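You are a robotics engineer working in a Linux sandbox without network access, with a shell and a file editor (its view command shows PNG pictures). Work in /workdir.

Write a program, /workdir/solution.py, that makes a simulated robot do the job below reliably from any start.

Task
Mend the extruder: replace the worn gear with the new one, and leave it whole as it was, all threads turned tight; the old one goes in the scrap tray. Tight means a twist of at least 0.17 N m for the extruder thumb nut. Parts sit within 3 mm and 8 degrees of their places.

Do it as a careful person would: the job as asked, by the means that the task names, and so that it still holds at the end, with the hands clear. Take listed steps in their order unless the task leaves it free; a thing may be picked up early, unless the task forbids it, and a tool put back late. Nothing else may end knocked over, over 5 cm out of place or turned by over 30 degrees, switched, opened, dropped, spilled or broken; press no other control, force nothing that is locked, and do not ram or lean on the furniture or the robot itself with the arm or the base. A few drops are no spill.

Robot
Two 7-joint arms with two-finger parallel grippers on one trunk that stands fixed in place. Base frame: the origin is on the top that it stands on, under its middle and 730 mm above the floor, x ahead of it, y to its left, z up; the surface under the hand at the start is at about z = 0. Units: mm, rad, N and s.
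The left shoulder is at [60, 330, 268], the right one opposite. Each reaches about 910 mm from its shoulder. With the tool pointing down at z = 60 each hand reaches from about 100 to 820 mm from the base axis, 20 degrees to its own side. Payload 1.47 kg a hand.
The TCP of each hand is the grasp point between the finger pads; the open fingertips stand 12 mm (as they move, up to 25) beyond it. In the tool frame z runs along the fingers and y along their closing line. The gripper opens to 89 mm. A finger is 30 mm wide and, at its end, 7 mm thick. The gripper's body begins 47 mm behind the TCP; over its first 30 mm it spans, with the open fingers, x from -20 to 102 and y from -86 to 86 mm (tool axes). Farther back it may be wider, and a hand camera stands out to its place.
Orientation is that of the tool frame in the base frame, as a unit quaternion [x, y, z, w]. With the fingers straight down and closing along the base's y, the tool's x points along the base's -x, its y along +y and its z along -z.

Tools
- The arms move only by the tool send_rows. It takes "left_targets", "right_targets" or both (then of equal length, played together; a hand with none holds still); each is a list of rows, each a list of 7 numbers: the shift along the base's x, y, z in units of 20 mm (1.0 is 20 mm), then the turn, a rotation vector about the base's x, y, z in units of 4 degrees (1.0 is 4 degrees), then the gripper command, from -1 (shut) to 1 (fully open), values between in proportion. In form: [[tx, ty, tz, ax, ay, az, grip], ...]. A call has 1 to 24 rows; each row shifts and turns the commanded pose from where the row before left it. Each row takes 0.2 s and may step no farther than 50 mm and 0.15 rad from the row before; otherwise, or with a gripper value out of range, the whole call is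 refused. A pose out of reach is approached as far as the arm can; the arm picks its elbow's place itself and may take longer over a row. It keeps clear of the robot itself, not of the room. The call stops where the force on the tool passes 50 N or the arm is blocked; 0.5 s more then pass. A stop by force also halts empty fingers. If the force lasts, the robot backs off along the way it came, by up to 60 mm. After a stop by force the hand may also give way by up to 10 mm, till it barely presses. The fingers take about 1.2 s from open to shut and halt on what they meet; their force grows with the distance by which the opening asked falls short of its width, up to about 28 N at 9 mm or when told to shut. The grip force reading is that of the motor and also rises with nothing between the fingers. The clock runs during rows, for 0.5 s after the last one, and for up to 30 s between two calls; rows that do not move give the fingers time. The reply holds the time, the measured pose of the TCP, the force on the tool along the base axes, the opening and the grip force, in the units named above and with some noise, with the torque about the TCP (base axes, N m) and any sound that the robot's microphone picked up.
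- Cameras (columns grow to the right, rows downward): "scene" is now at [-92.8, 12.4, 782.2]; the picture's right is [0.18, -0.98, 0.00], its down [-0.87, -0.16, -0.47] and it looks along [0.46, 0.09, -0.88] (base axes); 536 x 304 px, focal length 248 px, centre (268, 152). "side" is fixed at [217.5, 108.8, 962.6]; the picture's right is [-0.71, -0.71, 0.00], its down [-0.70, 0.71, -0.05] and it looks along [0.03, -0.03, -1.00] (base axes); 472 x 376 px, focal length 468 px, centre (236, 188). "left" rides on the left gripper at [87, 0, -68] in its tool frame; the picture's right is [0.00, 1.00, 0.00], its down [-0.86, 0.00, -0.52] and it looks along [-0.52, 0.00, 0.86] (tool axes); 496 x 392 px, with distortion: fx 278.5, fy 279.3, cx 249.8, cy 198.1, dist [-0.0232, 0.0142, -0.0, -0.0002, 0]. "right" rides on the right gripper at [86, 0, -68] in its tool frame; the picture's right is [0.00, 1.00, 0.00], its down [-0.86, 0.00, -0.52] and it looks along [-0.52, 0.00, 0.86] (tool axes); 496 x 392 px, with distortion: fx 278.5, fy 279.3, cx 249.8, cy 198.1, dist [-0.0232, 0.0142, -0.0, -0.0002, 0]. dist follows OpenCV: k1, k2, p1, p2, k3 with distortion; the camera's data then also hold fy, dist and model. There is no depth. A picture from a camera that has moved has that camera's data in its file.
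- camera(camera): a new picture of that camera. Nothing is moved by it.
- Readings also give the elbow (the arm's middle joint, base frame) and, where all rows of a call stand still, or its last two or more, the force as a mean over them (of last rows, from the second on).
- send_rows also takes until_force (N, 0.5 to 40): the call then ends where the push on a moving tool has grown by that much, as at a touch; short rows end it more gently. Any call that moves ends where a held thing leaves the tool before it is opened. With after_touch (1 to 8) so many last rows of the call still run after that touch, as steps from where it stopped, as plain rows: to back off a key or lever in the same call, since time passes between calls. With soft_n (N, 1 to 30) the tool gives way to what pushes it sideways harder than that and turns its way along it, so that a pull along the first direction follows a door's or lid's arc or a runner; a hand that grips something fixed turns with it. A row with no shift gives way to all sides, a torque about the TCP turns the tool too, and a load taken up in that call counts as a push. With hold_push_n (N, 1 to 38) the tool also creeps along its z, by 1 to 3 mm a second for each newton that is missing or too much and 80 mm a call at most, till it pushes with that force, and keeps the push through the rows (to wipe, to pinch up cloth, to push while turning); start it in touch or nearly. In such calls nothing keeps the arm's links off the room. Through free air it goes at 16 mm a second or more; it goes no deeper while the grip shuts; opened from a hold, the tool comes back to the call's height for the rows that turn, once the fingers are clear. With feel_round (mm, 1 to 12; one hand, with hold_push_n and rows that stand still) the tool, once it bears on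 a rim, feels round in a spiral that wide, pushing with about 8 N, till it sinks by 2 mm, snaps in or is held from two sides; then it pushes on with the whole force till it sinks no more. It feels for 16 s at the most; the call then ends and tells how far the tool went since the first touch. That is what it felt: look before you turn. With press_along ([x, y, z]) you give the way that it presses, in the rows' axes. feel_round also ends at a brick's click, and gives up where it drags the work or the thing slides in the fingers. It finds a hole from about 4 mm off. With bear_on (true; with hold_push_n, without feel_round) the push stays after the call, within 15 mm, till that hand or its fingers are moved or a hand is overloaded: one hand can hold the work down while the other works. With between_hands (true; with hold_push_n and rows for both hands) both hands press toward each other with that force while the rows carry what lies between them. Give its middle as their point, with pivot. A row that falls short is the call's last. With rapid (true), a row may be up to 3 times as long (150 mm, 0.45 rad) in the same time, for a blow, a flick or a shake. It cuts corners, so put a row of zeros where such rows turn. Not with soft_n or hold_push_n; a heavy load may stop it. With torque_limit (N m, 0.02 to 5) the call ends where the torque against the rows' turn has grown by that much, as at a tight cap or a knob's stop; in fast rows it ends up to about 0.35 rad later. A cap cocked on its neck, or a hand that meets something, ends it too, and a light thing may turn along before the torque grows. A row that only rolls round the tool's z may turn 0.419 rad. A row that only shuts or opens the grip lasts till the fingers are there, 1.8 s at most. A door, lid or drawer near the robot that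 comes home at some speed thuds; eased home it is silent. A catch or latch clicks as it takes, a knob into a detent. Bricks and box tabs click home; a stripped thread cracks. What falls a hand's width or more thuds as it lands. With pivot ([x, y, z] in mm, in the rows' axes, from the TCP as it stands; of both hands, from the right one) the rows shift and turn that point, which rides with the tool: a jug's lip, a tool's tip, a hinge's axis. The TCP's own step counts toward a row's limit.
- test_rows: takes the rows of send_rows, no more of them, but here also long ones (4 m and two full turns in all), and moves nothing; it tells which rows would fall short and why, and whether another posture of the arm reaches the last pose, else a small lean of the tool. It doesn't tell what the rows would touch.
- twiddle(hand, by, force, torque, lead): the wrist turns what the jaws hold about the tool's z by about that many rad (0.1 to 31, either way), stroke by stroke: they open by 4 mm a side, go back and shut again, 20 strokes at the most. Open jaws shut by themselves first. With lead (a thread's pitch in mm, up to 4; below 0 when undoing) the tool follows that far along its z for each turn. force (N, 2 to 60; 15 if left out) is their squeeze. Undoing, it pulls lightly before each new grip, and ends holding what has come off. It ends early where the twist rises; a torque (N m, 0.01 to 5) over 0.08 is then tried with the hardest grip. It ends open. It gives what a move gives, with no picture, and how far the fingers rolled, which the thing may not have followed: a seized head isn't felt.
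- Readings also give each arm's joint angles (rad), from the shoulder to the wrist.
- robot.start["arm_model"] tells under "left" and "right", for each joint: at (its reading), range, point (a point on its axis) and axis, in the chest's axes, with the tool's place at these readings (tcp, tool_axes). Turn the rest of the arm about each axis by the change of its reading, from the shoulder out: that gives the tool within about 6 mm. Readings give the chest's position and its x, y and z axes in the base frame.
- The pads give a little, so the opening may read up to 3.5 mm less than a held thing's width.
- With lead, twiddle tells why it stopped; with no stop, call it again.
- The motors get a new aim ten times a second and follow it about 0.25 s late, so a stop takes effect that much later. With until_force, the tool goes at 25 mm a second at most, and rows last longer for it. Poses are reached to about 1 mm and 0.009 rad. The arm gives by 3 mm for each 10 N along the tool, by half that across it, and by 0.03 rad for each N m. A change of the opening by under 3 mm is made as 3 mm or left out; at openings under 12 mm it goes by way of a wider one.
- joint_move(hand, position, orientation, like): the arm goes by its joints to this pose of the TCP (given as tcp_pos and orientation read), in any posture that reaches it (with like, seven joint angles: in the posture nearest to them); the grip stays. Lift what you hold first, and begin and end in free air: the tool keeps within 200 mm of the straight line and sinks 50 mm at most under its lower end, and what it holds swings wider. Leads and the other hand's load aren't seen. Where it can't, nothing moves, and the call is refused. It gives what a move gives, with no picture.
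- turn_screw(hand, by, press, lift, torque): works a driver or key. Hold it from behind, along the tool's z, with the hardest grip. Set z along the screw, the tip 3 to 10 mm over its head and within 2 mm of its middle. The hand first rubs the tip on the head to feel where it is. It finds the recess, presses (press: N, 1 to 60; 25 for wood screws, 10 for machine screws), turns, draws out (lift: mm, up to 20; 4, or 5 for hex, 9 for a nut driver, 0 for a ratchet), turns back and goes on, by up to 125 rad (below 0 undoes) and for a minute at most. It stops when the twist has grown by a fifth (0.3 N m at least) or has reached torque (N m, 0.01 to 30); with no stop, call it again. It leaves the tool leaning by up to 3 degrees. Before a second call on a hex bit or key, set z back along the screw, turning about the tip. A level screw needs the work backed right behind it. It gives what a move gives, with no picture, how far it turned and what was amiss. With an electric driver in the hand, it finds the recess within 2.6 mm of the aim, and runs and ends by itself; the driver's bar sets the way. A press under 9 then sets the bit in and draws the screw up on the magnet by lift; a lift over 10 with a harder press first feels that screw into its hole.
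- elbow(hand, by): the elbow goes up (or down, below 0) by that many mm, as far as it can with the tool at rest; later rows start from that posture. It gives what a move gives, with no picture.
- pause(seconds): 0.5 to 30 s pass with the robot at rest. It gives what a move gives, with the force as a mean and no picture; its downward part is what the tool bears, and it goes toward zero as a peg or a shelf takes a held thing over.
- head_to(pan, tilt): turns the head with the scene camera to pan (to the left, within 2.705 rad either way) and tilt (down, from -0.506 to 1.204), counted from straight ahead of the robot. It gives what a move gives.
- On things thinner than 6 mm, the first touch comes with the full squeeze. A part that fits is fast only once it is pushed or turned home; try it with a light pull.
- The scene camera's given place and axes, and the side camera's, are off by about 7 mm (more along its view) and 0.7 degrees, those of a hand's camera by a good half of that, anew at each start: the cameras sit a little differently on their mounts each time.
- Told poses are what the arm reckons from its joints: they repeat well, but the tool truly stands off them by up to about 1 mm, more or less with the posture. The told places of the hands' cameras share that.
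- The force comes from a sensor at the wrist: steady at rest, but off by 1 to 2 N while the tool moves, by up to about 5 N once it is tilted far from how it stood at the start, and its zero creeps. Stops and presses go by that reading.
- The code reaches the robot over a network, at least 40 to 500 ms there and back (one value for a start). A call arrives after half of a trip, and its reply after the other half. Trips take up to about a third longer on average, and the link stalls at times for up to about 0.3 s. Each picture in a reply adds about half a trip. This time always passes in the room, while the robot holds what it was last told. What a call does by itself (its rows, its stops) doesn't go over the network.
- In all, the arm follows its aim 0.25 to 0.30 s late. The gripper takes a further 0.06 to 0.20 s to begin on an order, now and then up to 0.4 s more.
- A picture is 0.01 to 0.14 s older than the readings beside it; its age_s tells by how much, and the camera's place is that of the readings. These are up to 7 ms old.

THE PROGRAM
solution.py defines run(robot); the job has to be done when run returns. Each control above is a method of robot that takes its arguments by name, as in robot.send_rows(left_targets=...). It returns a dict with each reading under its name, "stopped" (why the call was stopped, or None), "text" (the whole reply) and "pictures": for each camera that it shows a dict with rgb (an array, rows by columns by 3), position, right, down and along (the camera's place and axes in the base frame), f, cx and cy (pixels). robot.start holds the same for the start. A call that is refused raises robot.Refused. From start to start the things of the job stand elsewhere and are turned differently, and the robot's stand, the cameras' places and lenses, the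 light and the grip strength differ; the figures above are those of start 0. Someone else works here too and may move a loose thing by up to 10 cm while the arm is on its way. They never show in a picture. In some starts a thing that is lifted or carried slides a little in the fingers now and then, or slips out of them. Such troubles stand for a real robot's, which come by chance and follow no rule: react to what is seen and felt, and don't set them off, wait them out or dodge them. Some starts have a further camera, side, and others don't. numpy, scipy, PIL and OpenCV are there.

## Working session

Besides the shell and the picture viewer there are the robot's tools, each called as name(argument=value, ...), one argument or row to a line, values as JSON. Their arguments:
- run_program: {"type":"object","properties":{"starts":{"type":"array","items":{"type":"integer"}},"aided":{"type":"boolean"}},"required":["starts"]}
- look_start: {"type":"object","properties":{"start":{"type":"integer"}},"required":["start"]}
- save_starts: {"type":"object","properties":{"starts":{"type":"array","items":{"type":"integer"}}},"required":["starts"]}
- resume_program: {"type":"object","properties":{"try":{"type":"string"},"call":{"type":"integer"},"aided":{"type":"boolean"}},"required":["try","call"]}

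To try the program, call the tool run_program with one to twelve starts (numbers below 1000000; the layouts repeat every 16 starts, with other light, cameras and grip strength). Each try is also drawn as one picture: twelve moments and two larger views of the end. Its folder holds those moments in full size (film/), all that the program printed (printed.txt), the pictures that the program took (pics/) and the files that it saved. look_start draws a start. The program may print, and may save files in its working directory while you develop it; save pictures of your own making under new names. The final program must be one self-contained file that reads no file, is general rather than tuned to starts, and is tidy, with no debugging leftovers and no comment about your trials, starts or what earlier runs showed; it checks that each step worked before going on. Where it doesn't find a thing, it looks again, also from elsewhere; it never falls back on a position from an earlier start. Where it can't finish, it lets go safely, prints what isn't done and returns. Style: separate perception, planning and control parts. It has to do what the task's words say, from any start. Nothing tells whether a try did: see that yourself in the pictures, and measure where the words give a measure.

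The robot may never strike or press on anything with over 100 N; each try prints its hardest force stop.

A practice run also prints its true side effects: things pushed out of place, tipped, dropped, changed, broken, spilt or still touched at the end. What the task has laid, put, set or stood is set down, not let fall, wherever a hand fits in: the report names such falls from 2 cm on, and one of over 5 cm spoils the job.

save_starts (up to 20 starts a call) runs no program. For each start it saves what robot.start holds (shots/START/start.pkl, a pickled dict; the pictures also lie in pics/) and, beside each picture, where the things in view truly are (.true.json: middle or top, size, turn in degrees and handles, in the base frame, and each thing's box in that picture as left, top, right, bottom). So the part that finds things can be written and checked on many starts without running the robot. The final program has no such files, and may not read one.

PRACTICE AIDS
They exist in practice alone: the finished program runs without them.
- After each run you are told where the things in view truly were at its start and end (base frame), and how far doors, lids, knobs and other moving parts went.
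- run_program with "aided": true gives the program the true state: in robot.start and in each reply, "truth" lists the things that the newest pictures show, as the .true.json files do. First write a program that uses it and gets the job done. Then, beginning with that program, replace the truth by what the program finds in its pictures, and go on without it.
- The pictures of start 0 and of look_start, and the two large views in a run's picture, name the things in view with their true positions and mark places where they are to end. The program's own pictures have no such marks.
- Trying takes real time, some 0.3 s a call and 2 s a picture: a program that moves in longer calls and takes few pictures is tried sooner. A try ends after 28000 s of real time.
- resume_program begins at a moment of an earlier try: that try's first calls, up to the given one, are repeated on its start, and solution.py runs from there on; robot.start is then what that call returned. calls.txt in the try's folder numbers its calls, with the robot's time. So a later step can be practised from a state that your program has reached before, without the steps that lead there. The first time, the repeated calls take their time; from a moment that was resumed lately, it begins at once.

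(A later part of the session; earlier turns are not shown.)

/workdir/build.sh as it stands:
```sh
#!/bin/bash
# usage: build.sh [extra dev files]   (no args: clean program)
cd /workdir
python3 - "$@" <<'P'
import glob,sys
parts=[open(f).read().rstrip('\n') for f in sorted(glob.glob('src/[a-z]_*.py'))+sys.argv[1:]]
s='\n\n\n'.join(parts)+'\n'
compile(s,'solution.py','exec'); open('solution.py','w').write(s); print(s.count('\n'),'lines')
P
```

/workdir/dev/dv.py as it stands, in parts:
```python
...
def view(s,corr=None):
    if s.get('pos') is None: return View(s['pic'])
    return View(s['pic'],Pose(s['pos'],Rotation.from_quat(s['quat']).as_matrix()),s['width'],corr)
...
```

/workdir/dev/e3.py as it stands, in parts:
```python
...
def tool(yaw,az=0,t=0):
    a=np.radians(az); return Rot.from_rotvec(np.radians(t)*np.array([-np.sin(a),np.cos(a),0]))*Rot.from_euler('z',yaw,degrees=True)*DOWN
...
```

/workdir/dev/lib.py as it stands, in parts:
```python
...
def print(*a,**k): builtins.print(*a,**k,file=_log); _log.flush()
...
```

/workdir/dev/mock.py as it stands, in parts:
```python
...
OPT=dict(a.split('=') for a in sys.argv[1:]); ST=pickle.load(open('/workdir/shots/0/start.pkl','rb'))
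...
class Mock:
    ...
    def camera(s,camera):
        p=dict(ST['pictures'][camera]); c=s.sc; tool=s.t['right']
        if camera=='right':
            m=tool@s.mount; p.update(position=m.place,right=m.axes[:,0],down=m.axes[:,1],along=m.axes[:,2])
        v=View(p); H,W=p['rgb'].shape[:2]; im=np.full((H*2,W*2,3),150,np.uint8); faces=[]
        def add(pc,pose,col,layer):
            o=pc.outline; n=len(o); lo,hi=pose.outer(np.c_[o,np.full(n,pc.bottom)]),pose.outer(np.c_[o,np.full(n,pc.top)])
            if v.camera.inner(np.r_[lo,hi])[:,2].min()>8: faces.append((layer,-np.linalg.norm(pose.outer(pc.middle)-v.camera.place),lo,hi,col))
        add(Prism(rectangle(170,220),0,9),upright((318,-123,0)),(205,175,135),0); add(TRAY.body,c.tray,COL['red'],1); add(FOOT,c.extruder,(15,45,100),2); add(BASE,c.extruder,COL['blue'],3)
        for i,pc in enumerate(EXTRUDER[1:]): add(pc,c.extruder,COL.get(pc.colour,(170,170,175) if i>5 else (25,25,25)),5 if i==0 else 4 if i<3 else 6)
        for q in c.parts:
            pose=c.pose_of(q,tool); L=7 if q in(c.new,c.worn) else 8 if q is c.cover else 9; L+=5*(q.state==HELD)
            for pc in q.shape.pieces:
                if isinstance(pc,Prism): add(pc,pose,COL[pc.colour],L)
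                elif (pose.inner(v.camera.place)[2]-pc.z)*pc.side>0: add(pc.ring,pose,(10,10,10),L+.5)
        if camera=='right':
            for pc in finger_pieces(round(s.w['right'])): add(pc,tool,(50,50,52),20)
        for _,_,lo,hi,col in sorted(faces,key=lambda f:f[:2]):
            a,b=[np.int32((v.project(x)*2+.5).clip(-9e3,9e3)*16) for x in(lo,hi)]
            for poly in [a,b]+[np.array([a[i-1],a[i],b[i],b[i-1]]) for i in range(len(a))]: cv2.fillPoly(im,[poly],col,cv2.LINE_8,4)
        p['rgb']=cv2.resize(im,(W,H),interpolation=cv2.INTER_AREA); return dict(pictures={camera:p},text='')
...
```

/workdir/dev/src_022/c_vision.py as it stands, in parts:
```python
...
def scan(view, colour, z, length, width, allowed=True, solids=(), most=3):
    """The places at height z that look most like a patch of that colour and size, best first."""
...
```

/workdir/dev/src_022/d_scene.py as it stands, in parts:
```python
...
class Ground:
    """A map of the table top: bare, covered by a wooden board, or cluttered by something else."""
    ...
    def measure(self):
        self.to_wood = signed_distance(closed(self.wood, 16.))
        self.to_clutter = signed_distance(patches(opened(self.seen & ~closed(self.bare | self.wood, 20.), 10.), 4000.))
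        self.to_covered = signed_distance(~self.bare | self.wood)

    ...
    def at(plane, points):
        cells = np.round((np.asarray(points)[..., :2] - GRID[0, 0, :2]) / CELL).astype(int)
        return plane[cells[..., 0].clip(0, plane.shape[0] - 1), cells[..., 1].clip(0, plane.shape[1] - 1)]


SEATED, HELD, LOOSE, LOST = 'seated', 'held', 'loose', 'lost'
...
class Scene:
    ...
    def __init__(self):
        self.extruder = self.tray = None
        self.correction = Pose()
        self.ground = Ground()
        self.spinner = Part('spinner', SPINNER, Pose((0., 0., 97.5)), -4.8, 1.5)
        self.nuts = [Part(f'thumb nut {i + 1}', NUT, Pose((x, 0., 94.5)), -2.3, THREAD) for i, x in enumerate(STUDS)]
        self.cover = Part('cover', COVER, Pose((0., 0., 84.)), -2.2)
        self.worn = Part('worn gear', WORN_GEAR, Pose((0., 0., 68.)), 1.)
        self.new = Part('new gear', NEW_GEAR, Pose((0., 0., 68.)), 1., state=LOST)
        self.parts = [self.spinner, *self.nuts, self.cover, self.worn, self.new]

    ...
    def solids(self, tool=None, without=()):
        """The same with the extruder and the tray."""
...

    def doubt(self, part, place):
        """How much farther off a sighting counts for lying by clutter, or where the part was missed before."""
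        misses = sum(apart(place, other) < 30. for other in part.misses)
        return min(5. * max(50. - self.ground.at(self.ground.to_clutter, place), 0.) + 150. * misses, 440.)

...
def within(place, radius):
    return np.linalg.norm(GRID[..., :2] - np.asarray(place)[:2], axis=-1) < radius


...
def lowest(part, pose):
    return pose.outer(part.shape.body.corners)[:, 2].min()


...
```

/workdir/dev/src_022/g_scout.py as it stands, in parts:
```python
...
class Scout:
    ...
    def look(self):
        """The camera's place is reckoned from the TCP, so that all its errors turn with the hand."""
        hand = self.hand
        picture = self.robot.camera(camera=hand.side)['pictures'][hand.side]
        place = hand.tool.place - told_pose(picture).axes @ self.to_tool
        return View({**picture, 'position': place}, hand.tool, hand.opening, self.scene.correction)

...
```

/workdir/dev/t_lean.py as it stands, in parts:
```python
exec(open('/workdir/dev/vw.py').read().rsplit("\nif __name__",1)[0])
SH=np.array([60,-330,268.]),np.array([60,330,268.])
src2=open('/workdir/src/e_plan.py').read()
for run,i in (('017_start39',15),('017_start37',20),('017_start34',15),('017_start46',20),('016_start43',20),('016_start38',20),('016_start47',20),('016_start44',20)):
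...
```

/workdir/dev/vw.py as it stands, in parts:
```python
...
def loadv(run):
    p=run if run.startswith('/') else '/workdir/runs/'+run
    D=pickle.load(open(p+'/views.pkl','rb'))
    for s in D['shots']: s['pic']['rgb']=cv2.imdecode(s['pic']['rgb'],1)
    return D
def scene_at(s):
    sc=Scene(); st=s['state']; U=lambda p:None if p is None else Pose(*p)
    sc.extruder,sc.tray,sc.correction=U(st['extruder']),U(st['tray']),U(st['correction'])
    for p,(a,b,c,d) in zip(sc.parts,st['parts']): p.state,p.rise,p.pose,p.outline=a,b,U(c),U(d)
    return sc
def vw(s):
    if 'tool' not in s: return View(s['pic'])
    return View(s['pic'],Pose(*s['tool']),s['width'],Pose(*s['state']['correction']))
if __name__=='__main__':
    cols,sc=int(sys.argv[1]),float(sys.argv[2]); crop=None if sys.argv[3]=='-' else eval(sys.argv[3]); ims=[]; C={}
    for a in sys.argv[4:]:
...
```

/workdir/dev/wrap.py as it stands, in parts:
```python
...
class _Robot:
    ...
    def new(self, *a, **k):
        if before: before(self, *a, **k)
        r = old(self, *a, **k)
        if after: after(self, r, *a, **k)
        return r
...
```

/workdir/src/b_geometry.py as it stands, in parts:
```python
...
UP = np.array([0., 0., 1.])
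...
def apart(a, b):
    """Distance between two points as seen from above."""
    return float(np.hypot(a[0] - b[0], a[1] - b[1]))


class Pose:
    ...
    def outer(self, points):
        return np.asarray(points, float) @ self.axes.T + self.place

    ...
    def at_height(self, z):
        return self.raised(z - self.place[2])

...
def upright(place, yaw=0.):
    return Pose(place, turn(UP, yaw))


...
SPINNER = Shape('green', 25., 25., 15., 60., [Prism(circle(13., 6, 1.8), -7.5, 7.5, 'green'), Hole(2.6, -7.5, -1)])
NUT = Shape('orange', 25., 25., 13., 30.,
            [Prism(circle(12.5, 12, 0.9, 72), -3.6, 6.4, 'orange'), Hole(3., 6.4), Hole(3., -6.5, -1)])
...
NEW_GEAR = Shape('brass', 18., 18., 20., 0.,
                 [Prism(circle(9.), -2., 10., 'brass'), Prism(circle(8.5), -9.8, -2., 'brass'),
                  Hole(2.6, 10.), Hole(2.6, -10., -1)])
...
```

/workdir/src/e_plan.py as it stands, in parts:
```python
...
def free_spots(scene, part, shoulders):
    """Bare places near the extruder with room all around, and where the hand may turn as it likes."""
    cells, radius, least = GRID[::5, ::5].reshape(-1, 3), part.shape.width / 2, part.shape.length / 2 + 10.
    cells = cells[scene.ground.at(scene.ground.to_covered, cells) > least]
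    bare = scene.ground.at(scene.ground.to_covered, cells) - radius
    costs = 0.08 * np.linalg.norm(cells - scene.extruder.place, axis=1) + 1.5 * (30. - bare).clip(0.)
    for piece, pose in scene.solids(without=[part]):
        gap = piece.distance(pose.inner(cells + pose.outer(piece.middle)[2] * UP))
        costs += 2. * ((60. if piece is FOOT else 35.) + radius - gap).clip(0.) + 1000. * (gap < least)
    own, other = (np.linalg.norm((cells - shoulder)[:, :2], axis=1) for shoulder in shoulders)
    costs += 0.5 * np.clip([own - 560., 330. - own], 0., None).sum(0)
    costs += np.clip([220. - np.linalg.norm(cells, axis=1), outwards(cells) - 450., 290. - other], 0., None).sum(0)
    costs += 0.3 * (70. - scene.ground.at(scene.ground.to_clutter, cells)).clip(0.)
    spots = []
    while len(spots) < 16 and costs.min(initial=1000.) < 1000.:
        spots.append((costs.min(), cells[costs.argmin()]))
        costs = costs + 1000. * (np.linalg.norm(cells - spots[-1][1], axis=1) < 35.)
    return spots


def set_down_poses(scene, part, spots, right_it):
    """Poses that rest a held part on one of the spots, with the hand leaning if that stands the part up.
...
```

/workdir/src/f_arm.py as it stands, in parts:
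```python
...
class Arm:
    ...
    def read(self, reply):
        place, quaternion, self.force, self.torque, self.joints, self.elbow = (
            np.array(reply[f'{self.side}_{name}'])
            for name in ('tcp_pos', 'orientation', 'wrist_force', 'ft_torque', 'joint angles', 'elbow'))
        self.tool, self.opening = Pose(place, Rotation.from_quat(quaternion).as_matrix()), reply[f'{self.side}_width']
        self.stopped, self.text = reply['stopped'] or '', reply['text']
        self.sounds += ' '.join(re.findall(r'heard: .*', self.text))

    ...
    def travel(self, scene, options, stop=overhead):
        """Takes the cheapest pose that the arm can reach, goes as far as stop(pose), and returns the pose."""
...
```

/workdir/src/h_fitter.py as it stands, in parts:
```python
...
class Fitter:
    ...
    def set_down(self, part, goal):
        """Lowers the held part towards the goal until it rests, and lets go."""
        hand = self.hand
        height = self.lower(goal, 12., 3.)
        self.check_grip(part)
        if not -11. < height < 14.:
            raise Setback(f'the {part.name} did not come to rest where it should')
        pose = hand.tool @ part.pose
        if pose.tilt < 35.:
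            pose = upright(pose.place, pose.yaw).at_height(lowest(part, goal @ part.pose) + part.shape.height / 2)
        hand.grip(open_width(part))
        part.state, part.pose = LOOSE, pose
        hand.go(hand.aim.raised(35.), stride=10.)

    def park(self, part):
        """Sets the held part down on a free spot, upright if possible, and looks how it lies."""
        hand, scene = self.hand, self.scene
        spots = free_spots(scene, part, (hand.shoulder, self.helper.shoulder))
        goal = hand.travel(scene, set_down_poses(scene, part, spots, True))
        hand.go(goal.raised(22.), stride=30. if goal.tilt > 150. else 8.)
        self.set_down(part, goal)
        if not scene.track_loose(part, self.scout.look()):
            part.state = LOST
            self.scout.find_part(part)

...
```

```bash
cd /workdir && grep -n "^def scan" -A34 src/c_vision.py; grep -n "def plan" -A22 src/c_vision.py; sed -n 60,110p dev/mock.py | cut -c1-260
```

```text
225:def scan(view, colour, z, length, width, allowed=True, solids=(), most=3):
226-    """The places at height z that look most like a patch of that colour and size, best first."""
227-    likeness = ramp(view.score(colour), *PATCH_LEVELS[colour])
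228-    plan, seen = view.plan(likeness * (view.score('red') < 0.25) if colour == 'dark' else likeness, z, solids)
229-    plan = np.where(seen, plan, np.median(plan[seen]) if seen.any() else 0.).astype(np.float32)
230-    rim = 0.15 * width + 6.
231-    size = int((np.hypot(length, width) / 2 + rim) / CELL) + 2
232-    steps = np.arange(-size, size + 1) * CELL
233-    offsets = np.stack(np.broadcast_arrays(steps[:, None], steps, 0.), -1)
234-    yaws = np.arange(0., 180., 6.) if length > width else [0.]
235-    scores = []
236-    for yaw in yaws:
237-        beyond = (np.abs(offsets @ turn(UP, yaw))[..., :2] - [length / 2, width / 2]).max(-1)
238-        inside, around = beyond < 0, (beyond >= 0) & (beyond < rim)
239-        scores.append(cv2.filter2D(plan, -1, (inside / inside.sum() - around / around.sum()).astype(np.float32)))
240-    best, which = np.max(scores, 0) * allowed, np.argmax(scores, 0)
241-    found = []
242-    while len(found) < most and best.max() > 0.17:
243-        cell = np.unravel_index(best.argmax(), best.shape)
244-        found.append(upright(GRID[cell] + z * UP, yaws[which[cell]]))
245-        best[np.linalg.norm(GRID - GRID[cell], axis=-1) < 0.9 * width] = 0.
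246-    return found
247-
248-
249-def teeth_side(views, pose):
250-    """Which half of a gear shows the stripes of its teeth: 1 for +z, -1 for -z, 0 if unclear."""
251-    angles = np.radians(np.arange(-50., 50.1))
252-    window = np.cos(1.8 * angles) ** 2
253-    waves = np.exp(1j * np.array([[20.], [22.], [24.]]) * angles) * window / window.sum()
254-    energy = {1: 1e-6, -1: 1e-6}
255-    for view in views:
256-        around = angles + np.radians(bearing(pose.inner(view.camera.place)))
257-        for side in energy:
258-            heights = side * np.arange(2., 7.6, 0.5)[:, None]
259-            band = pose.outer(np.stack(np.broadcast_arrays(8.6 * np.cos(around), 8.6 * np.sin(around), heights), -1))
101:    def plan(self, plane, z, solids=()):
102-        """A picture plane redrawn on the grid at height z, and the cells that no finger or solid hides."""
103-        clear = np.ones(self.image.shape[:2], np.uint8)
104-        fingers = [] if self.tool is None else mounted(finger_pieces(self.opening), self.tool)
105-        for piece, pose in [*fingers, *solids]:
106-            corners = pose.outer(piece.corners)
107-            if self.camera.inner(corners)[:, 2].min() > 5.:
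108-                cv2.fillConvexPoly(clear, cv2.convexHull(self.project(corners).astype(np.int32)), 0)
109-        clear = cv2.erode(clear, np.ones((7, 7), np.uint8), borderValue=0)
110-        pixels = self.project(GRID + z * UP)
111-        return self.sample(plane, pixels), self.sample(clear, pixels) > 0
112-
113-
114-def find_edges(view, colour, pixels, normals, reach):
115-    """Along each normal, the offset in pixels at which the colour ends; nan where it doesn't."""
116-    steps = np.arange(-reach - 2., reach + 2.01, 0.5)
117-    line = pixels[:, None] + normals[:, None] * steps[:, None]
118-    score, rgb = view.sample(view.score(colour), line), view.sample(view.image, line)
119-    inside, drop = score[:, :-8], score[:, :-8] - score[:, 8:]
120-    slope = np.linalg.norm(rgb[:, 5:-3] - rgb[:, 3:-5], axis=2)
121-    if colour in COLOUR_LEVEL:
122-        plausible = (inside > COLOUR_LEVEL[colour]) & (drop > 0.25 * inside)
123-    else:
            if ask<5 and s.w[h]>5 and not s.held:
                for q in c.parts:
                    l=t.inner(c.pose_of(q).place)
                    if abs(l[0])<15 and abs(l[1])<7 and 12<l[2]<30: s.held=q; s.rel=t.inverse()@c.pose_of(q)
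                if s.held and s.held.state==LOOSE: s.held.state,s.held.pose=HELD,s.rel
            q=s.held; s.w[h]=q.shape.width if q else ask; s.F[2]=s.T=0
            if not q: continue
            p=t@s.rel; seat=c.extruder@q.seat; up=p.place[2]-seat.place[2]
            if q.state==SEATED:
                if q.shape is NUT:
                    q.rise=min(q.rise+a[2]/360,6); s.T=max(-q.rise*360*.065,0)
                    if s.T>k.get('torque_limit',9): q.rise=-.002; stop='the torque grew'; break
                need=99 if q.shape is NUT and q.rise<6 else s.stuck*s.fast if q is c.spinner else 0
                s.F[2]=-3.3*(up-q.rise)
                if -s.F[2]>need+.1: q.state,q.pose=HELD,s.rel; s.F[2]=0; s.fast&=q is not c.spinner
                elif s.F[2]>k.get('until_force',99):
                    if q is c.spinner and s.F[2]>22: q.rise=0; s.fast=True; text='heard: snap\n'
                    s.t[h]=t.raised(q.rise-up); s.F[2]=0; stop='touch'; break
            else:
                if str(int(old.place[2]<140<=t.place[2])*(s.lifts+1)) in OPT.get('drop','').split(','): s.lifts+=1; s.release(True); s.w[h]=0; stop='the held thing left the tool'; break
                s.lifts+=old.place[2]<140<=t.place[2]
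                on=apart(p.place,seat.place)<2.5 and d[2]<0; gap=up-q.rest if on else lowest(q,p)-s.floor(p.place)
                if gap<0 and d[2]<0:
                    assert 'until_force' in k; s.t[h]=t.raised(-gap); stop='touch'
                    if on: q.state,q.rise=SEATED,q.rest
                    break
        o=dict(stopped=stop,time=s.time,text=text+("the commanded pose now lies on the row's line, as far along as the tool got" if stop=='touch' else '')); s.time+=.7
        for h,t in s.t.items(): o.update({h+'_tcp_pos':t.place.round(1),h+'_orientation':Rotation.from_matrix(t.axes).as_quat(),h+'_width':s.w[h],h+'_wrist_force':s.F.copy() if h=='right' else np.array([0,0,8*max(12-t.outer(hand_points(0))[:,2].min(),0)]),h+'_
        return o
m=Mock(); run(m); builtins.print([(p.name,p.state,round(p.rise,2)) for p in m.sc.parts],m.time)
```

```bash
cd /workdir && python3 - <<'P'
def sub(f,a,b):
    s=open(f).read(); assert s.count(a)==1,(f,a,s.count(a)); open(f,'w').write(s.replace(a,b))
sub('src/d_scene.py','''        self.ground = Ground()
        self.spinner''','''        self.ground, self.strays = Ground(), []
        self.spinner''')
sub('src/d_scene.py','''    def doubt(self, part, place):''','''    def note_strays(self, view, place, radius):
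        """Notes where loose parts show near a place though they were left elsewhere; true if any does."""
        known = self.solids(view.tool) + self.strays
        shapes = {part.shape for part in self.parts if part.state == LOOSE}
        found = [(shape.body, patch) for shape in shapes for patch in
                 scan(view, shape.colour, 12., shape.length, shape.width, within(place, radius + shape.length / 2), known)]
        self.strays += found
        return bool(found)

    def doubt(self, part, place):''')
sub('src/e_plan.py','for piece, pose in scene.solids(without=[part]):\n        gap','for piece, pose in scene.solids(without=[part]) + scene.strays:\n        gap')
sub('src/h_fitter.py','''        spots = free_spots(scene, part, (hand.shoulder, self.helper.shoulder))
        goal = hand.travel(scene, set_down_poses(scene, part, spots, True))
''','''        for _ in range(3):
            spots = free_spots(scene, part, (hand.shoulder, self.helper.shoulder))
            goal = hand.travel(scene, set_down_poses(scene, part, spots, True))
            if not scene.note_strays(self.scout.look(), (goal @ part.pose).place, part.shape.length / 2 + 22.):
                break
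''')
sub('src/h_fitter.py','''            pose = upright(pose.place, pose.yaw).at_height(lowest(part, goal @ part.pose) + part.shape.height / 2)
''','''            foot = upright(pose.outer(-part.shape.height / 2 * UP), pose.yaw)
            pose = foot.at_height(lowest(part, goal @ part.pose) + part.shape.height / 2)
''')
P
awk 'length>120{print FILENAME": "FNR}' src/*.py
cat > dev/t_stray.py <<'P'
exec(open('/workdir/dev/vw.py').read().rsplit("\nif __name__",1)[0])
for run in sys.argv[1:]:
    D=loadv(run); n=0; out=[]
    for i,s in enumerate(D['shots']):
        if 'tool' not in s or s['state']['tray'] is None or not 140<s['tool'][0][2]<170: continue
        sc=scene_at(s); g=sc.ground; m=g.seen.size
        if n==0: g.seen,g.bare,g.wood=[np.unpackbits(q)[:m].reshape(g.seen.shape)>0 for q in D['ground']]; g.measure(); G=g
        v=vw(s); n+=1
        sc.note_strays(v,v.tool.place,90.)
        for body,p in sc.strays:
            if G.at(G.to_covered,p.place)>-25 or 1:
                name=[q.name for q in sc.parts if q.shape.body is body][0]
                T=[apart(t['centre'],p.place) for t in s['truth'] or [] if name.replace(' 1','') in t['name']]
                out.append('%d %s %s true%s%s'%(i,name[:5],p.place[:2].astype(int).tolist(),int(min(T,default=999)),' ext' if apart(p.place,sc.extruder.place)<90 else ''))
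    print(run,n,out)
P
ls -d runs/026_* runs/017_* | xargs -n1 basename | xargs -P8 -n1 python3 dev/t_stray.py 2>&1 | cut -c1-600
```

```text
src/d_scene.py: 244
017_start34 30 ['32 cover [180, 68] true88', '32 cover [202, 90] true114 ext', '32 cover [356, 60] true202', '40 worn  [340, 108] true231 ext', '40 worn  [336, 124] true246 ext', '40 worn  [340, 150] true272 ext', '40 cover [496, 198] true392', '40 cover [498, 90] true345', '40 cover [496, 166] true375', '43 cover [180, 68] true88', '43 cover [212, 62] true92', '43 cover [200, 92] true115 ext', '44 cover [180, 68] true88', '44 cover [212, 64] true93', '44 cover [194, 96] true118 ext', '45 cover [180, 68] true88', '45 cover [202, 90] true114 ext', '45 cover [210, 60] true89', '46 cover [248, -5
017_start37 32 ['45 cover [524, -76] true394', '45 cover [494, -68] true364', '45 cover [356, -30] true221', '49 worn  [492, 140] true999', '49 cover [496, 84] true347', '49 cover [522, 66] true372', '49 cover [496, 144] true358', '55 cover [194, 108] true72 ext', '55 cover [206, 40] true57', '55 cover [196, 76] true52', '55 worn  [60, 10] true357', '55 worn  [52, 32] true373', '60 cover [148, 44] true7', '60 cover [198, 78] true55', '66 worn  [488, 140] true999', '72 worn  [510, 26] true181', '72 worn  [526, 30] true195', '72 worn  [494, 30] true175', '78 worn  [496, 18] true999']
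017_start40 38 ['28 cover [204, 70] true96', '28 cover [172, 72] true92', '28 cover [178, 216] true236', '32 cover [242, -268] true258', '32 cover [266, -248] true247', '32 cover [230, -90] true92', '36 worn  [400, -32] true149', '36 cover [212, 50] true81', '36 cover [254, 12] true89', '36 cover [252, -36] true83', '39 cover [208, 66] true94', '39 cover [174, 74] true94', '39 cover [166, 202] true222', '40 cover [206, 68] true95', '40 cover [174, 74] true94', '40 cover [176, 214] true234', '41 cover [202, 70] true95', '41 cover [170, 72] true92', '41 cover [166, 202] true222', '42 cover [248,
017_start36 34 ['28 cover [310, 222] true271 ext', '28 cover [342, 222] true289', '28 cover [278, 224] true258 ext', '31 cover [306, 12] true138', '32 cover [212, 42] true67', '32 cover [382, -156] true258', '32 cover [340, -60] true178', '36 worn  [390, 40] true999', '36 worn  [414, 16] true999', '36 worn  [320, 60] true999 ext', '36 cover [392, 84] true242', '36 cover [454, 48] true290', '36 cover [362, 68] true208', '36 spinn [390, 54] true2', '39 cover [306, 224] true271', '39 cover [338, 224] true288', '39 cover [274, 224] true256 ext', '40 cover [312, 222] true272', '40 cover [384, 224] 
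017_start39 33 ['35 cover [174, 210] true74', '35 cover [206, 210] true89', '35 cover [404, 160] true253', '39 cover [390, 22] true266', '39 cover [356, -32] true266', '39 cover [346, -204] true394', '43 cover [420, 160] true269', '43 cover [312, 26] true196', '43 cover [458, 120] true307', '46 cover [504, 188] true356', '46 cover [492, 152] true341', '46 cover [358, 312] true269', '46 worn  [374, 178] true287', '46 worn  [364, 268] true377', '46 thumb [378, 178] true72', '47 cover [498, 212] true354', '47 cover [498, 244] true362', '47 cover [466, 192] true319', '47 worn  [384, 178] true999',
017_start33 35 ['28 cover [176, 64] true84', '28 cover [204, 78] true103 ext', '31 cover [256, -34] true86', '31 cover [242, -62] true82', '31 cover [232, -10] true61', '32 cover [232, -12] true61', '32 cover [256, -34] true86', '32 cover [242, -62] true82', '34 cover [256, -34] true86', '34 cover [242, -62] true82', '34 cover [230, -10] true59', '35 cover [256, -34] true86', '35 cover [242, -62] true82', '35 cover [230, -10] true59', '36 worn  [402, -84] true999', '36 cover [528, -104] true366', '36 cover [296, -32] true125', '36 cover [506, -82] true340', '39 cover [206, 70] true96', '39 cov
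017_start42 35 ['32 cover [158, -118] true98', '32 cover [308, -210] true234', '32 cover [328, 38] true168', '34 cover [218, 4] true53', '34 cover [144, -118] true101', '34 cover [284, -210] true221', '35 cover [216, 2] true50', '35 cover [144, -118] true101', '35 cover [284, -210] true221', '36 cover [494, -38] true324', '36 cover [482, 40] true317', '36 cover [494, -6] true324', '40 cover [520, -84] true355', '40 cover [498, -48] true329', '40 cover [498, -6] true328', '40 thumb [386, -62] true93', '41 cover [520, -60] true352', '41 cover [448, 58] true288', '41 cover [494, -40] true324', '4
017_start46 35 ['31 cover [282, -36] true188', '31 cover [306, -214] true338', '32 cover [216, -120] true295', '34 cover [216, -130] true303', '34 cover [250, -58] true225', '35 cover [218, -130] true302', '35 cover [250, -56] true224', '36 cover [246, -72] true239', '42 cover [296, 26] true134', '42 cover [528, 94] true129', '42 cover [322, 44] true102', '46 worn  [384, 72] true999', '46 worn  [434, 104] true999', '48 cover [506, 190] true133', '48 cover [502, 158] true113', '48 cover [502, 126] true104']
026_start107 28 ['31 cover [252, 18] true160', '31 cover [278, 36] true131', '31 cover [386, -62] true114', '32 cover [274, 52] true135', '32 cover [164, -120] true298', '32 cover [248, 20] true163', '36 cover [542, -86] true190', '36 cover [514, -54] true147', '36 cover [516, -20] true127', '42 cover [532, 76] true125', '42 cover [524, 122] true135', '42 cover [518, 48] true109']
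026_start101 36 ['41 cover [528, -84] true400', '41 cover [360, -30] true224', '41 cover [498, -76] true369', '42 cover [526, -78] true396', '42 cover [360, -30] true224', '46 cover [500, 102] true352', '46 cover [528, 70] true377', '46 cover [496, 70] true345', '56 worn  [232, 52] true999 ext', '56 worn  [204, -16] true999', '57 cover [206, 22] true6', '57 worn  [238, -64] true999', '62 worn  [298, 50] true999 ext', '62 worn  [282, 54] true999 ext', '63 worn  [510, 20] true177', '74 worn  [280, 238] true371', '74 worn  [308, 252] true377', '75 worn  [498, 138] true273']
026_start103 31 ['35 cover [380, 208] true278', '35 cover [348, 208] true252', '35 cover [362, 180] true248', '38 cover [518, -72] true388', '38 cover [488, -80] true362', '38 cover [318, 14] true172', '39 cover [360, -208] true333', '39 cover [340, -184] true302', '39 cover [320, -210] true311', '43 cover [522, 76] true372', '43 cover [500, 98] true353', '43 cover [494, 60] true344', '46 cover [344, 208] true249', '46 cover [382, 210] true281', '46 cover [358, 180] true244', '47 cover [378, 208] true276', '47 cover [346, 208] true251', '47 cover [360, 180] true246', '48 cover [382, 212] true2
026_start108 28 ['32 cover [334, 206] true240', '32 cover [282, 214] true209 ext', '32 cover [248, 208] true185 ext', '35 cover [530, -86] true403', '35 cover [386, -22] true247', '35 cover [558, -100] true435', '36 cover [552, -92] true426', '36 cover [524, -78] true395', '36 cover [316, -44] true191', '40 cover [188, 134] true91', '40 cover [192, 102] true66', '40 cover [194, 68] true47', '43 cover [334, 208] true241', '43 cover [282, 214] true209 ext', '43 cover [250, 208] true186 ext', '44 cover [334, 206] true240', '44 cover [248, 208] true185 ext', '44 cover [280, 214] true208 ext', '45 
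026_start111 30 ['28 cover [170, 202] true284', '28 cover [286, 70] true126', '28 cover [256, 94] true161', '32 cover [224, -112] true247', '32 cover [314, -60] true146', '32 cover [252, -96] true215', '36 cover [536, -86] true184', '36 cover [530, -54] true158', '36 cover [316, -32] true125', '39 cover [170, 204] true286', '39 cover [264, 78] true149', '39 cover [216, 198] true244', '40 cover [170, 206] true287', '40 cover [218, 198] true243', '40 cover [262, 80] true151', '41 cover [170, 206] true287', '41 cover [256, 96] true161', '41 cover [286, 72] true126', '42 cover [532, 112] true135',
026_start114 31 ['35 cover [202, 72] true55', '39 cover [278, -34] true152', '39 cover [382, -60] true256', '39 cover [238, -34] true121', '43 worn  [498, 16] true234', '43 cover [522, 78] true371', '43 cover [496, 96] true347', '43 cover [494, 64] true343', '46 cover [202, 74] true55', '47 cover [202, 74] true55', '48 cover [202, 72] true55', '49 cover [196, 68] true48', '49 cover [44, 134] true135', '49 cover [26, 106] true136', '49 worn  [60, 8] true279', '49 worn  [54, 24] true292', '55 worn  [496, 136] true318', '55 worn  [498, 154] true334', '64 worn  [252, 36] true166', '65 worn  [250, 
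026_start110 27 ['32 cover [340, 14] true121', '32 cover [254, -94] true259', '32 cover [312, -32] true175', '36 worn  [232, -14] true148', '36 worn  [272, -10] true123', '36 worn  [246, -4] true145', '36 cover [244, -60] true238', '36 cover [244, -92] true263', '39 worn  [222, 214] true346 ext', '39 worn  [236, 200] true328 ext', '39 worn  [266, 166] true287 ext', '40 worn  [224, 212] true343 ext', '40 worn  [268, 164] true284 ext', '40 worn  [238, 196] true324 ext', '41 worn  [268, 164] true284 ext', '41 worn  [222, 214] true346 ext', '41 worn  [234, 202] true331 ext', '42 cover [502, 200] t
026_start102 37 ['34 cover [240, 58] true150 ext', '34 cover [260, 92] true136', '34 cover [68, -20] true329', '38 cover [272, 34] true118', '38 cover [246, 16] true147', '38 cover [208, -40] true202', '40 cover [272, 38] true118', '40 cover [246, 20] true146', '40 cover [208, -38] true201', '41 cover [272, 38] true118', '41 cover [248, 18] true145', '41 cover [208, -38] true201', '42 worn  [226, 26] true139 ext', '42 cover [252, 50] true138', '42 cover [200, -40] true209', '42 cover [272, 84] true123', '51 cover [242, 48] true148', '51 cover [160, -96] true271', '51 cover [262, 84] true132', 
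026_start117 35 ['38 cover [354, 206] true256', '38 cover [388, 206] true283', '38 cover [322, 206] true231', '42 cover [526, -76] true395', '42 cover [360, -32] true224', '44 cover [526, -76] true395', '44 cover [328, -200] true306', '44 cover [358, -32] true222', '45 cover [526, -76] true395', '45 cover [360, -32] true224', '45 cover [328, -200] true306', '46 worn  [400, 96] true210', '46 cover [532, 70] true381', '46 cover [500, 96] true352', '46 cover [366, 130] true229 ext', '49 cover [352, 208] true255', '49 cover [388, 208] true284', '49 cover [320, 208] true231', '50 cover [386, 206] t
026_start87 35 ['43 cover [178, 66] true85', '43 cover [202, 86] true109 ext', '46 cover [520, -78] true353', '46 cover [330, 18] true163', '46 cover [492, -64] true324', '47 cover [354, -202] true258', '47 cover [370, 16] true202', '47 cover [316, -32] true145', '51 cover [512, 76] true353', '51 cover [500, 106] true351', '51 cover [302, -28] true131', '54 cover [178, 68] true87', '54 cover [210, 66] true93', '55 cover [178, 68] true87', '55 cover [210, 68] true95', '56 cover [178, 68] true87', '56 cover [208, 76] true101 ext', '57 cover [248, -56] true85', '57 cover [174, 60] true79', '57 co
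026_start119 34 ['39 cover [176, 214] true166', '39 cover [248, 216] true193', '39 cover [280, 216] true211 ext', '43 cover [394, 24] true246', '43 cover [250, -66] true153', '43 cover [402, -6] true259', '47 worn  [438, 2] true130', '47 cover [368, 188] true258', '47 cover [520, 74] true371', '47 cover [502, 100] true356', '47 new g [434, -4] true1', '47 thumb [432, -4] true186', '49 cover [528, 82] true380', '49 cover [496, 82] true348', '49 cover [502, -92] true380', '49 worn  [510, 16] true187', '49 worn  [438, -100] true66', '49 worn  [496, 26] true184', '49 thumb [530, 26] true201', '49 
026_start98 44 ['35 cover [174, 64] true83', '35 cover [198, 84] true106', '38 cover [238, -30] true84', '38 cover [208, -56] true68', '38 cover [278, -30] true124', '39 cover [238, -30] true84', '39 cover [208, -56] true68', '39 cover [278, -32] true124', '43 cover [364, 148] true263 ext', '43 cover [394, 136] true281', '43 cover [366, 112] true244 ext', '44 cover [214, 6] true61', '44 cover [238, -28] true84', '44 cover [202, 66] true91', '45 cover [240, -28] true86', '46 cover [234, -24] true79', '46 cover [278, -32] true124', '46 cover [246, -60] true102', '48 cover [156, -16] true4', '48 
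```

```bash
cd /workdir && python3 - <<'P'
def sub(f,a,b):
    s=open(f).read(); assert s.count(a)==1,(f,a,s.count(a)); open(f,'w').write(s.replace(a,b))
sub('src/d_scene.py','''        """Notes where loose parts show near a place though they were left elsewhere; true if any does."""
        known = self.solids(view.tool) + self.strays
        shapes = {part.shape for part in self.parts if part.state == LOOSE}
        found = [(shape.body, patch) for shape in shapes for patch in
                 scan(view, shape.colour, 12., shape.length, shape.width, within(place, radius + shape.length / 2), known)]
''','''        """Notes where coloured parts show near a place though they were left elsewhere; true if any does."""
        known, near = self.solids(view.tool) + self.strays, within(place, radius)
        shapes = {part.shape for part in self.parts if part.state == LOOSE} & {SPINNER, NUT, NEW_GEAR}
        found = [(shape.body, patch) for shape in shapes
                 for patch in scan(view, shape.colour, 12., shape.length, shape.width, near, known)]
''')
sub('src/h_fitter.py','part.shape.length / 2 + 22.)','part.shape.length / 2 + 32.)')
P
awk 'length>120{print FILENAME": "FNR}' src/*.py
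ls -d runs/026_* runs/017_* | xargs -n1 basename | xargs -P8 -n1 python3 dev/t_stray.py 2>&1 | cut -c1-420
```

```text
017_start36 34 ['36 spinn [390, 54] true2', '48 spinn [392, 54] true1', '50 spinn [392, 54] true1', '62 spinn [392, 56] true1']
017_start34 30 []
017_start37 32 []
017_start33 35 ['51 thumb [442, -4] true0', '52 thumb [440, -4] true2', '52 thumb [520, -22] true80', '52 spinn [520, 26] true146']
017_start46 35 []
017_start39 33 ['46 thumb [378, 178] true72']
017_start40 38 []
017_start42 35 ['40 thumb [386, -62] true93', '41 thumb [382, -62] true95']
026_start110 27 []
026_start107 28 []
026_start103 31 []
026_start111 30 ['51 thumb [268, 50] true2', '52 thumb [270, 46] true3']
026_start108 28 []
026_start101 36 []
026_start114 31 []
026_start102 37 ['51 thumb [248, -24] true125']
026_start87 35 []
026_start117 35 []
026_start119 34 ['47 new g [434, -4] true1', '47 thumb [432, -4] true186', '49 thumb [430, -4] true186', '50 spinn [520, 16] true158']
026_start98 44 []
```

```bash
cd /workdir && python3 - <<'P'
s=open('dev/mock.py').read()
if 'stray' not in s:
    s=s.replace("        p=dict(ST['pictures'][camera]); c=s.sc; tool=s.t['right']\n","        p=dict(ST['pictures'][camera]); c=s.sc; tool=s.t['right']\n        if 'stray' in OPT and s.held is c.nuts[0] and apart(tool.place,c.extruder.place)>90: c.new.pose=upright([*(tool.place[:2]+[5,-22]),10]); OPT.pop('stray'); builtins.print('moved gear',c.new.pose.place)\n")
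    open('dev/mock.py','w').write(s)
P
./build.sh dev/wrap.py && python3 dev/mock.py lying=1 pull=20 stray=1 2>&1 | tail -9; grep -E "travel r.* (2|3)[0-9]\.[0-9]?\]|loose new|##" /tmp/mock/log.txt | cut -c1-130 | head -24; ./build.sh; cp solution.py dev/solution_027.py; rm -rf dev/src_027; cp -r src dev/src_027
```

```text
1995 lines
moved gear [455.2 -32.2  10. ]
347 Setback: the new gear was not where it had been.
489 The thumb nut 1 is tight at 0.24 N m.
580 The thumb nut 2 is tight at 0.24 N m.
608 The extruder is mended.
cpu 27 calls 493 pics 84
[('spinner', 'seated', 0), ('thumb nut 1', 'seated', np.float64(-0.01)), ('thumb nut 2', 'seated', np.float64(-0.01)), ('cover', 'seated', 0.0), ('worn gear', 'loose', 0.0), ('new gear', 'seated', 0.0)] 608.5000000000014
  45   35.0 ## Done: find the extruder, the tray and the new gear.
  48   38.4 travel r [335. 8.5 29.3] y-90 l0 cost 74 +0 of 20 q [0. 0. 0.] sw 0
  49   38.4 loose new gear True 1.00/92 [334.9 -2.9 9. ] y90.0 t90.0 
  51   40.1 loose new gear True 1.00/89 [335. -2.3 9. ] y90.0 t90.0 
  63   54.9 travel r [419.4 44. 32.6] y-150 l60 cost 14 +1 of 362 q [0. 0. 0.] sw 0
  69   62.9 loose new gear True 1.00/67 [430. 50. 10.] y30.0 t0.0 
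  69   62.9 ## Done: have the new gear standing ready.
 111  115.4 ## Done: take off the spinner.
 162  195.4 travel r [450.2 -10.2 29.5] y-30 l0 cost 18 +0 of 189 q [0. 0. 0.] sw 0
 165  197.3 travel r [400.2 169.8 29.5] y-30 l0 cost 38 +0 of 183 q [0. 0. 0.] sw 0
 171  203.7 ## Done: take off the thumb nut 1.
 225  288.4 travel r [189.1 -11.3 29.5] y-180 l0 cost 46 +0 of 185 q [0. 0. 0.] sw 0
 231  294.8 ## Done: take off the thumb nut 2.
 248  310.2 travel r [149.9 50.2 26.5] y-90 l0 cost 74 +0 of 192 q [0. 0. 0.] sw 0
 254  316.8 ## Done: take off the cover.
 285  344.3 ## Done: put the worn gear in the scrap tray.
 288  347.1 travel r [430. 50. 36.3] y-120 l0 cost 0 +0 of 120 q [0. 0. 0.] sw 0
 289  347.1 loose new gear False 0.00/82 [430. 50. 10.] y30.0 t0.0 
 289  347.1 ## Setback: the new gear was not where it had been.
 302  356.3 travel r [455.2 -32.2 36.3] y-255 l0 cost 0 +2 of 120 q [0. 0. 0.] sw 0
 303  356.3 loose new gear True 1.00/82 [455.1 -31.7 10. ] y0.0 t0.0 
 305  358.0 loose new gear True 1.00/86 [455.2 -32.4 10. ] y0.0 t0.0 
 322  379.6 ## Done: fit the new gear.
 325  382.2 travel r [149.9 49.7 26.5] y-90 l0 cost 0 +0 of 10 q [0. 0. 0.] sw 0
1907 lines
```

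```bash
cd /workdir && cmp solution.py dev/solution_027.py
```

```text
(no output)
```

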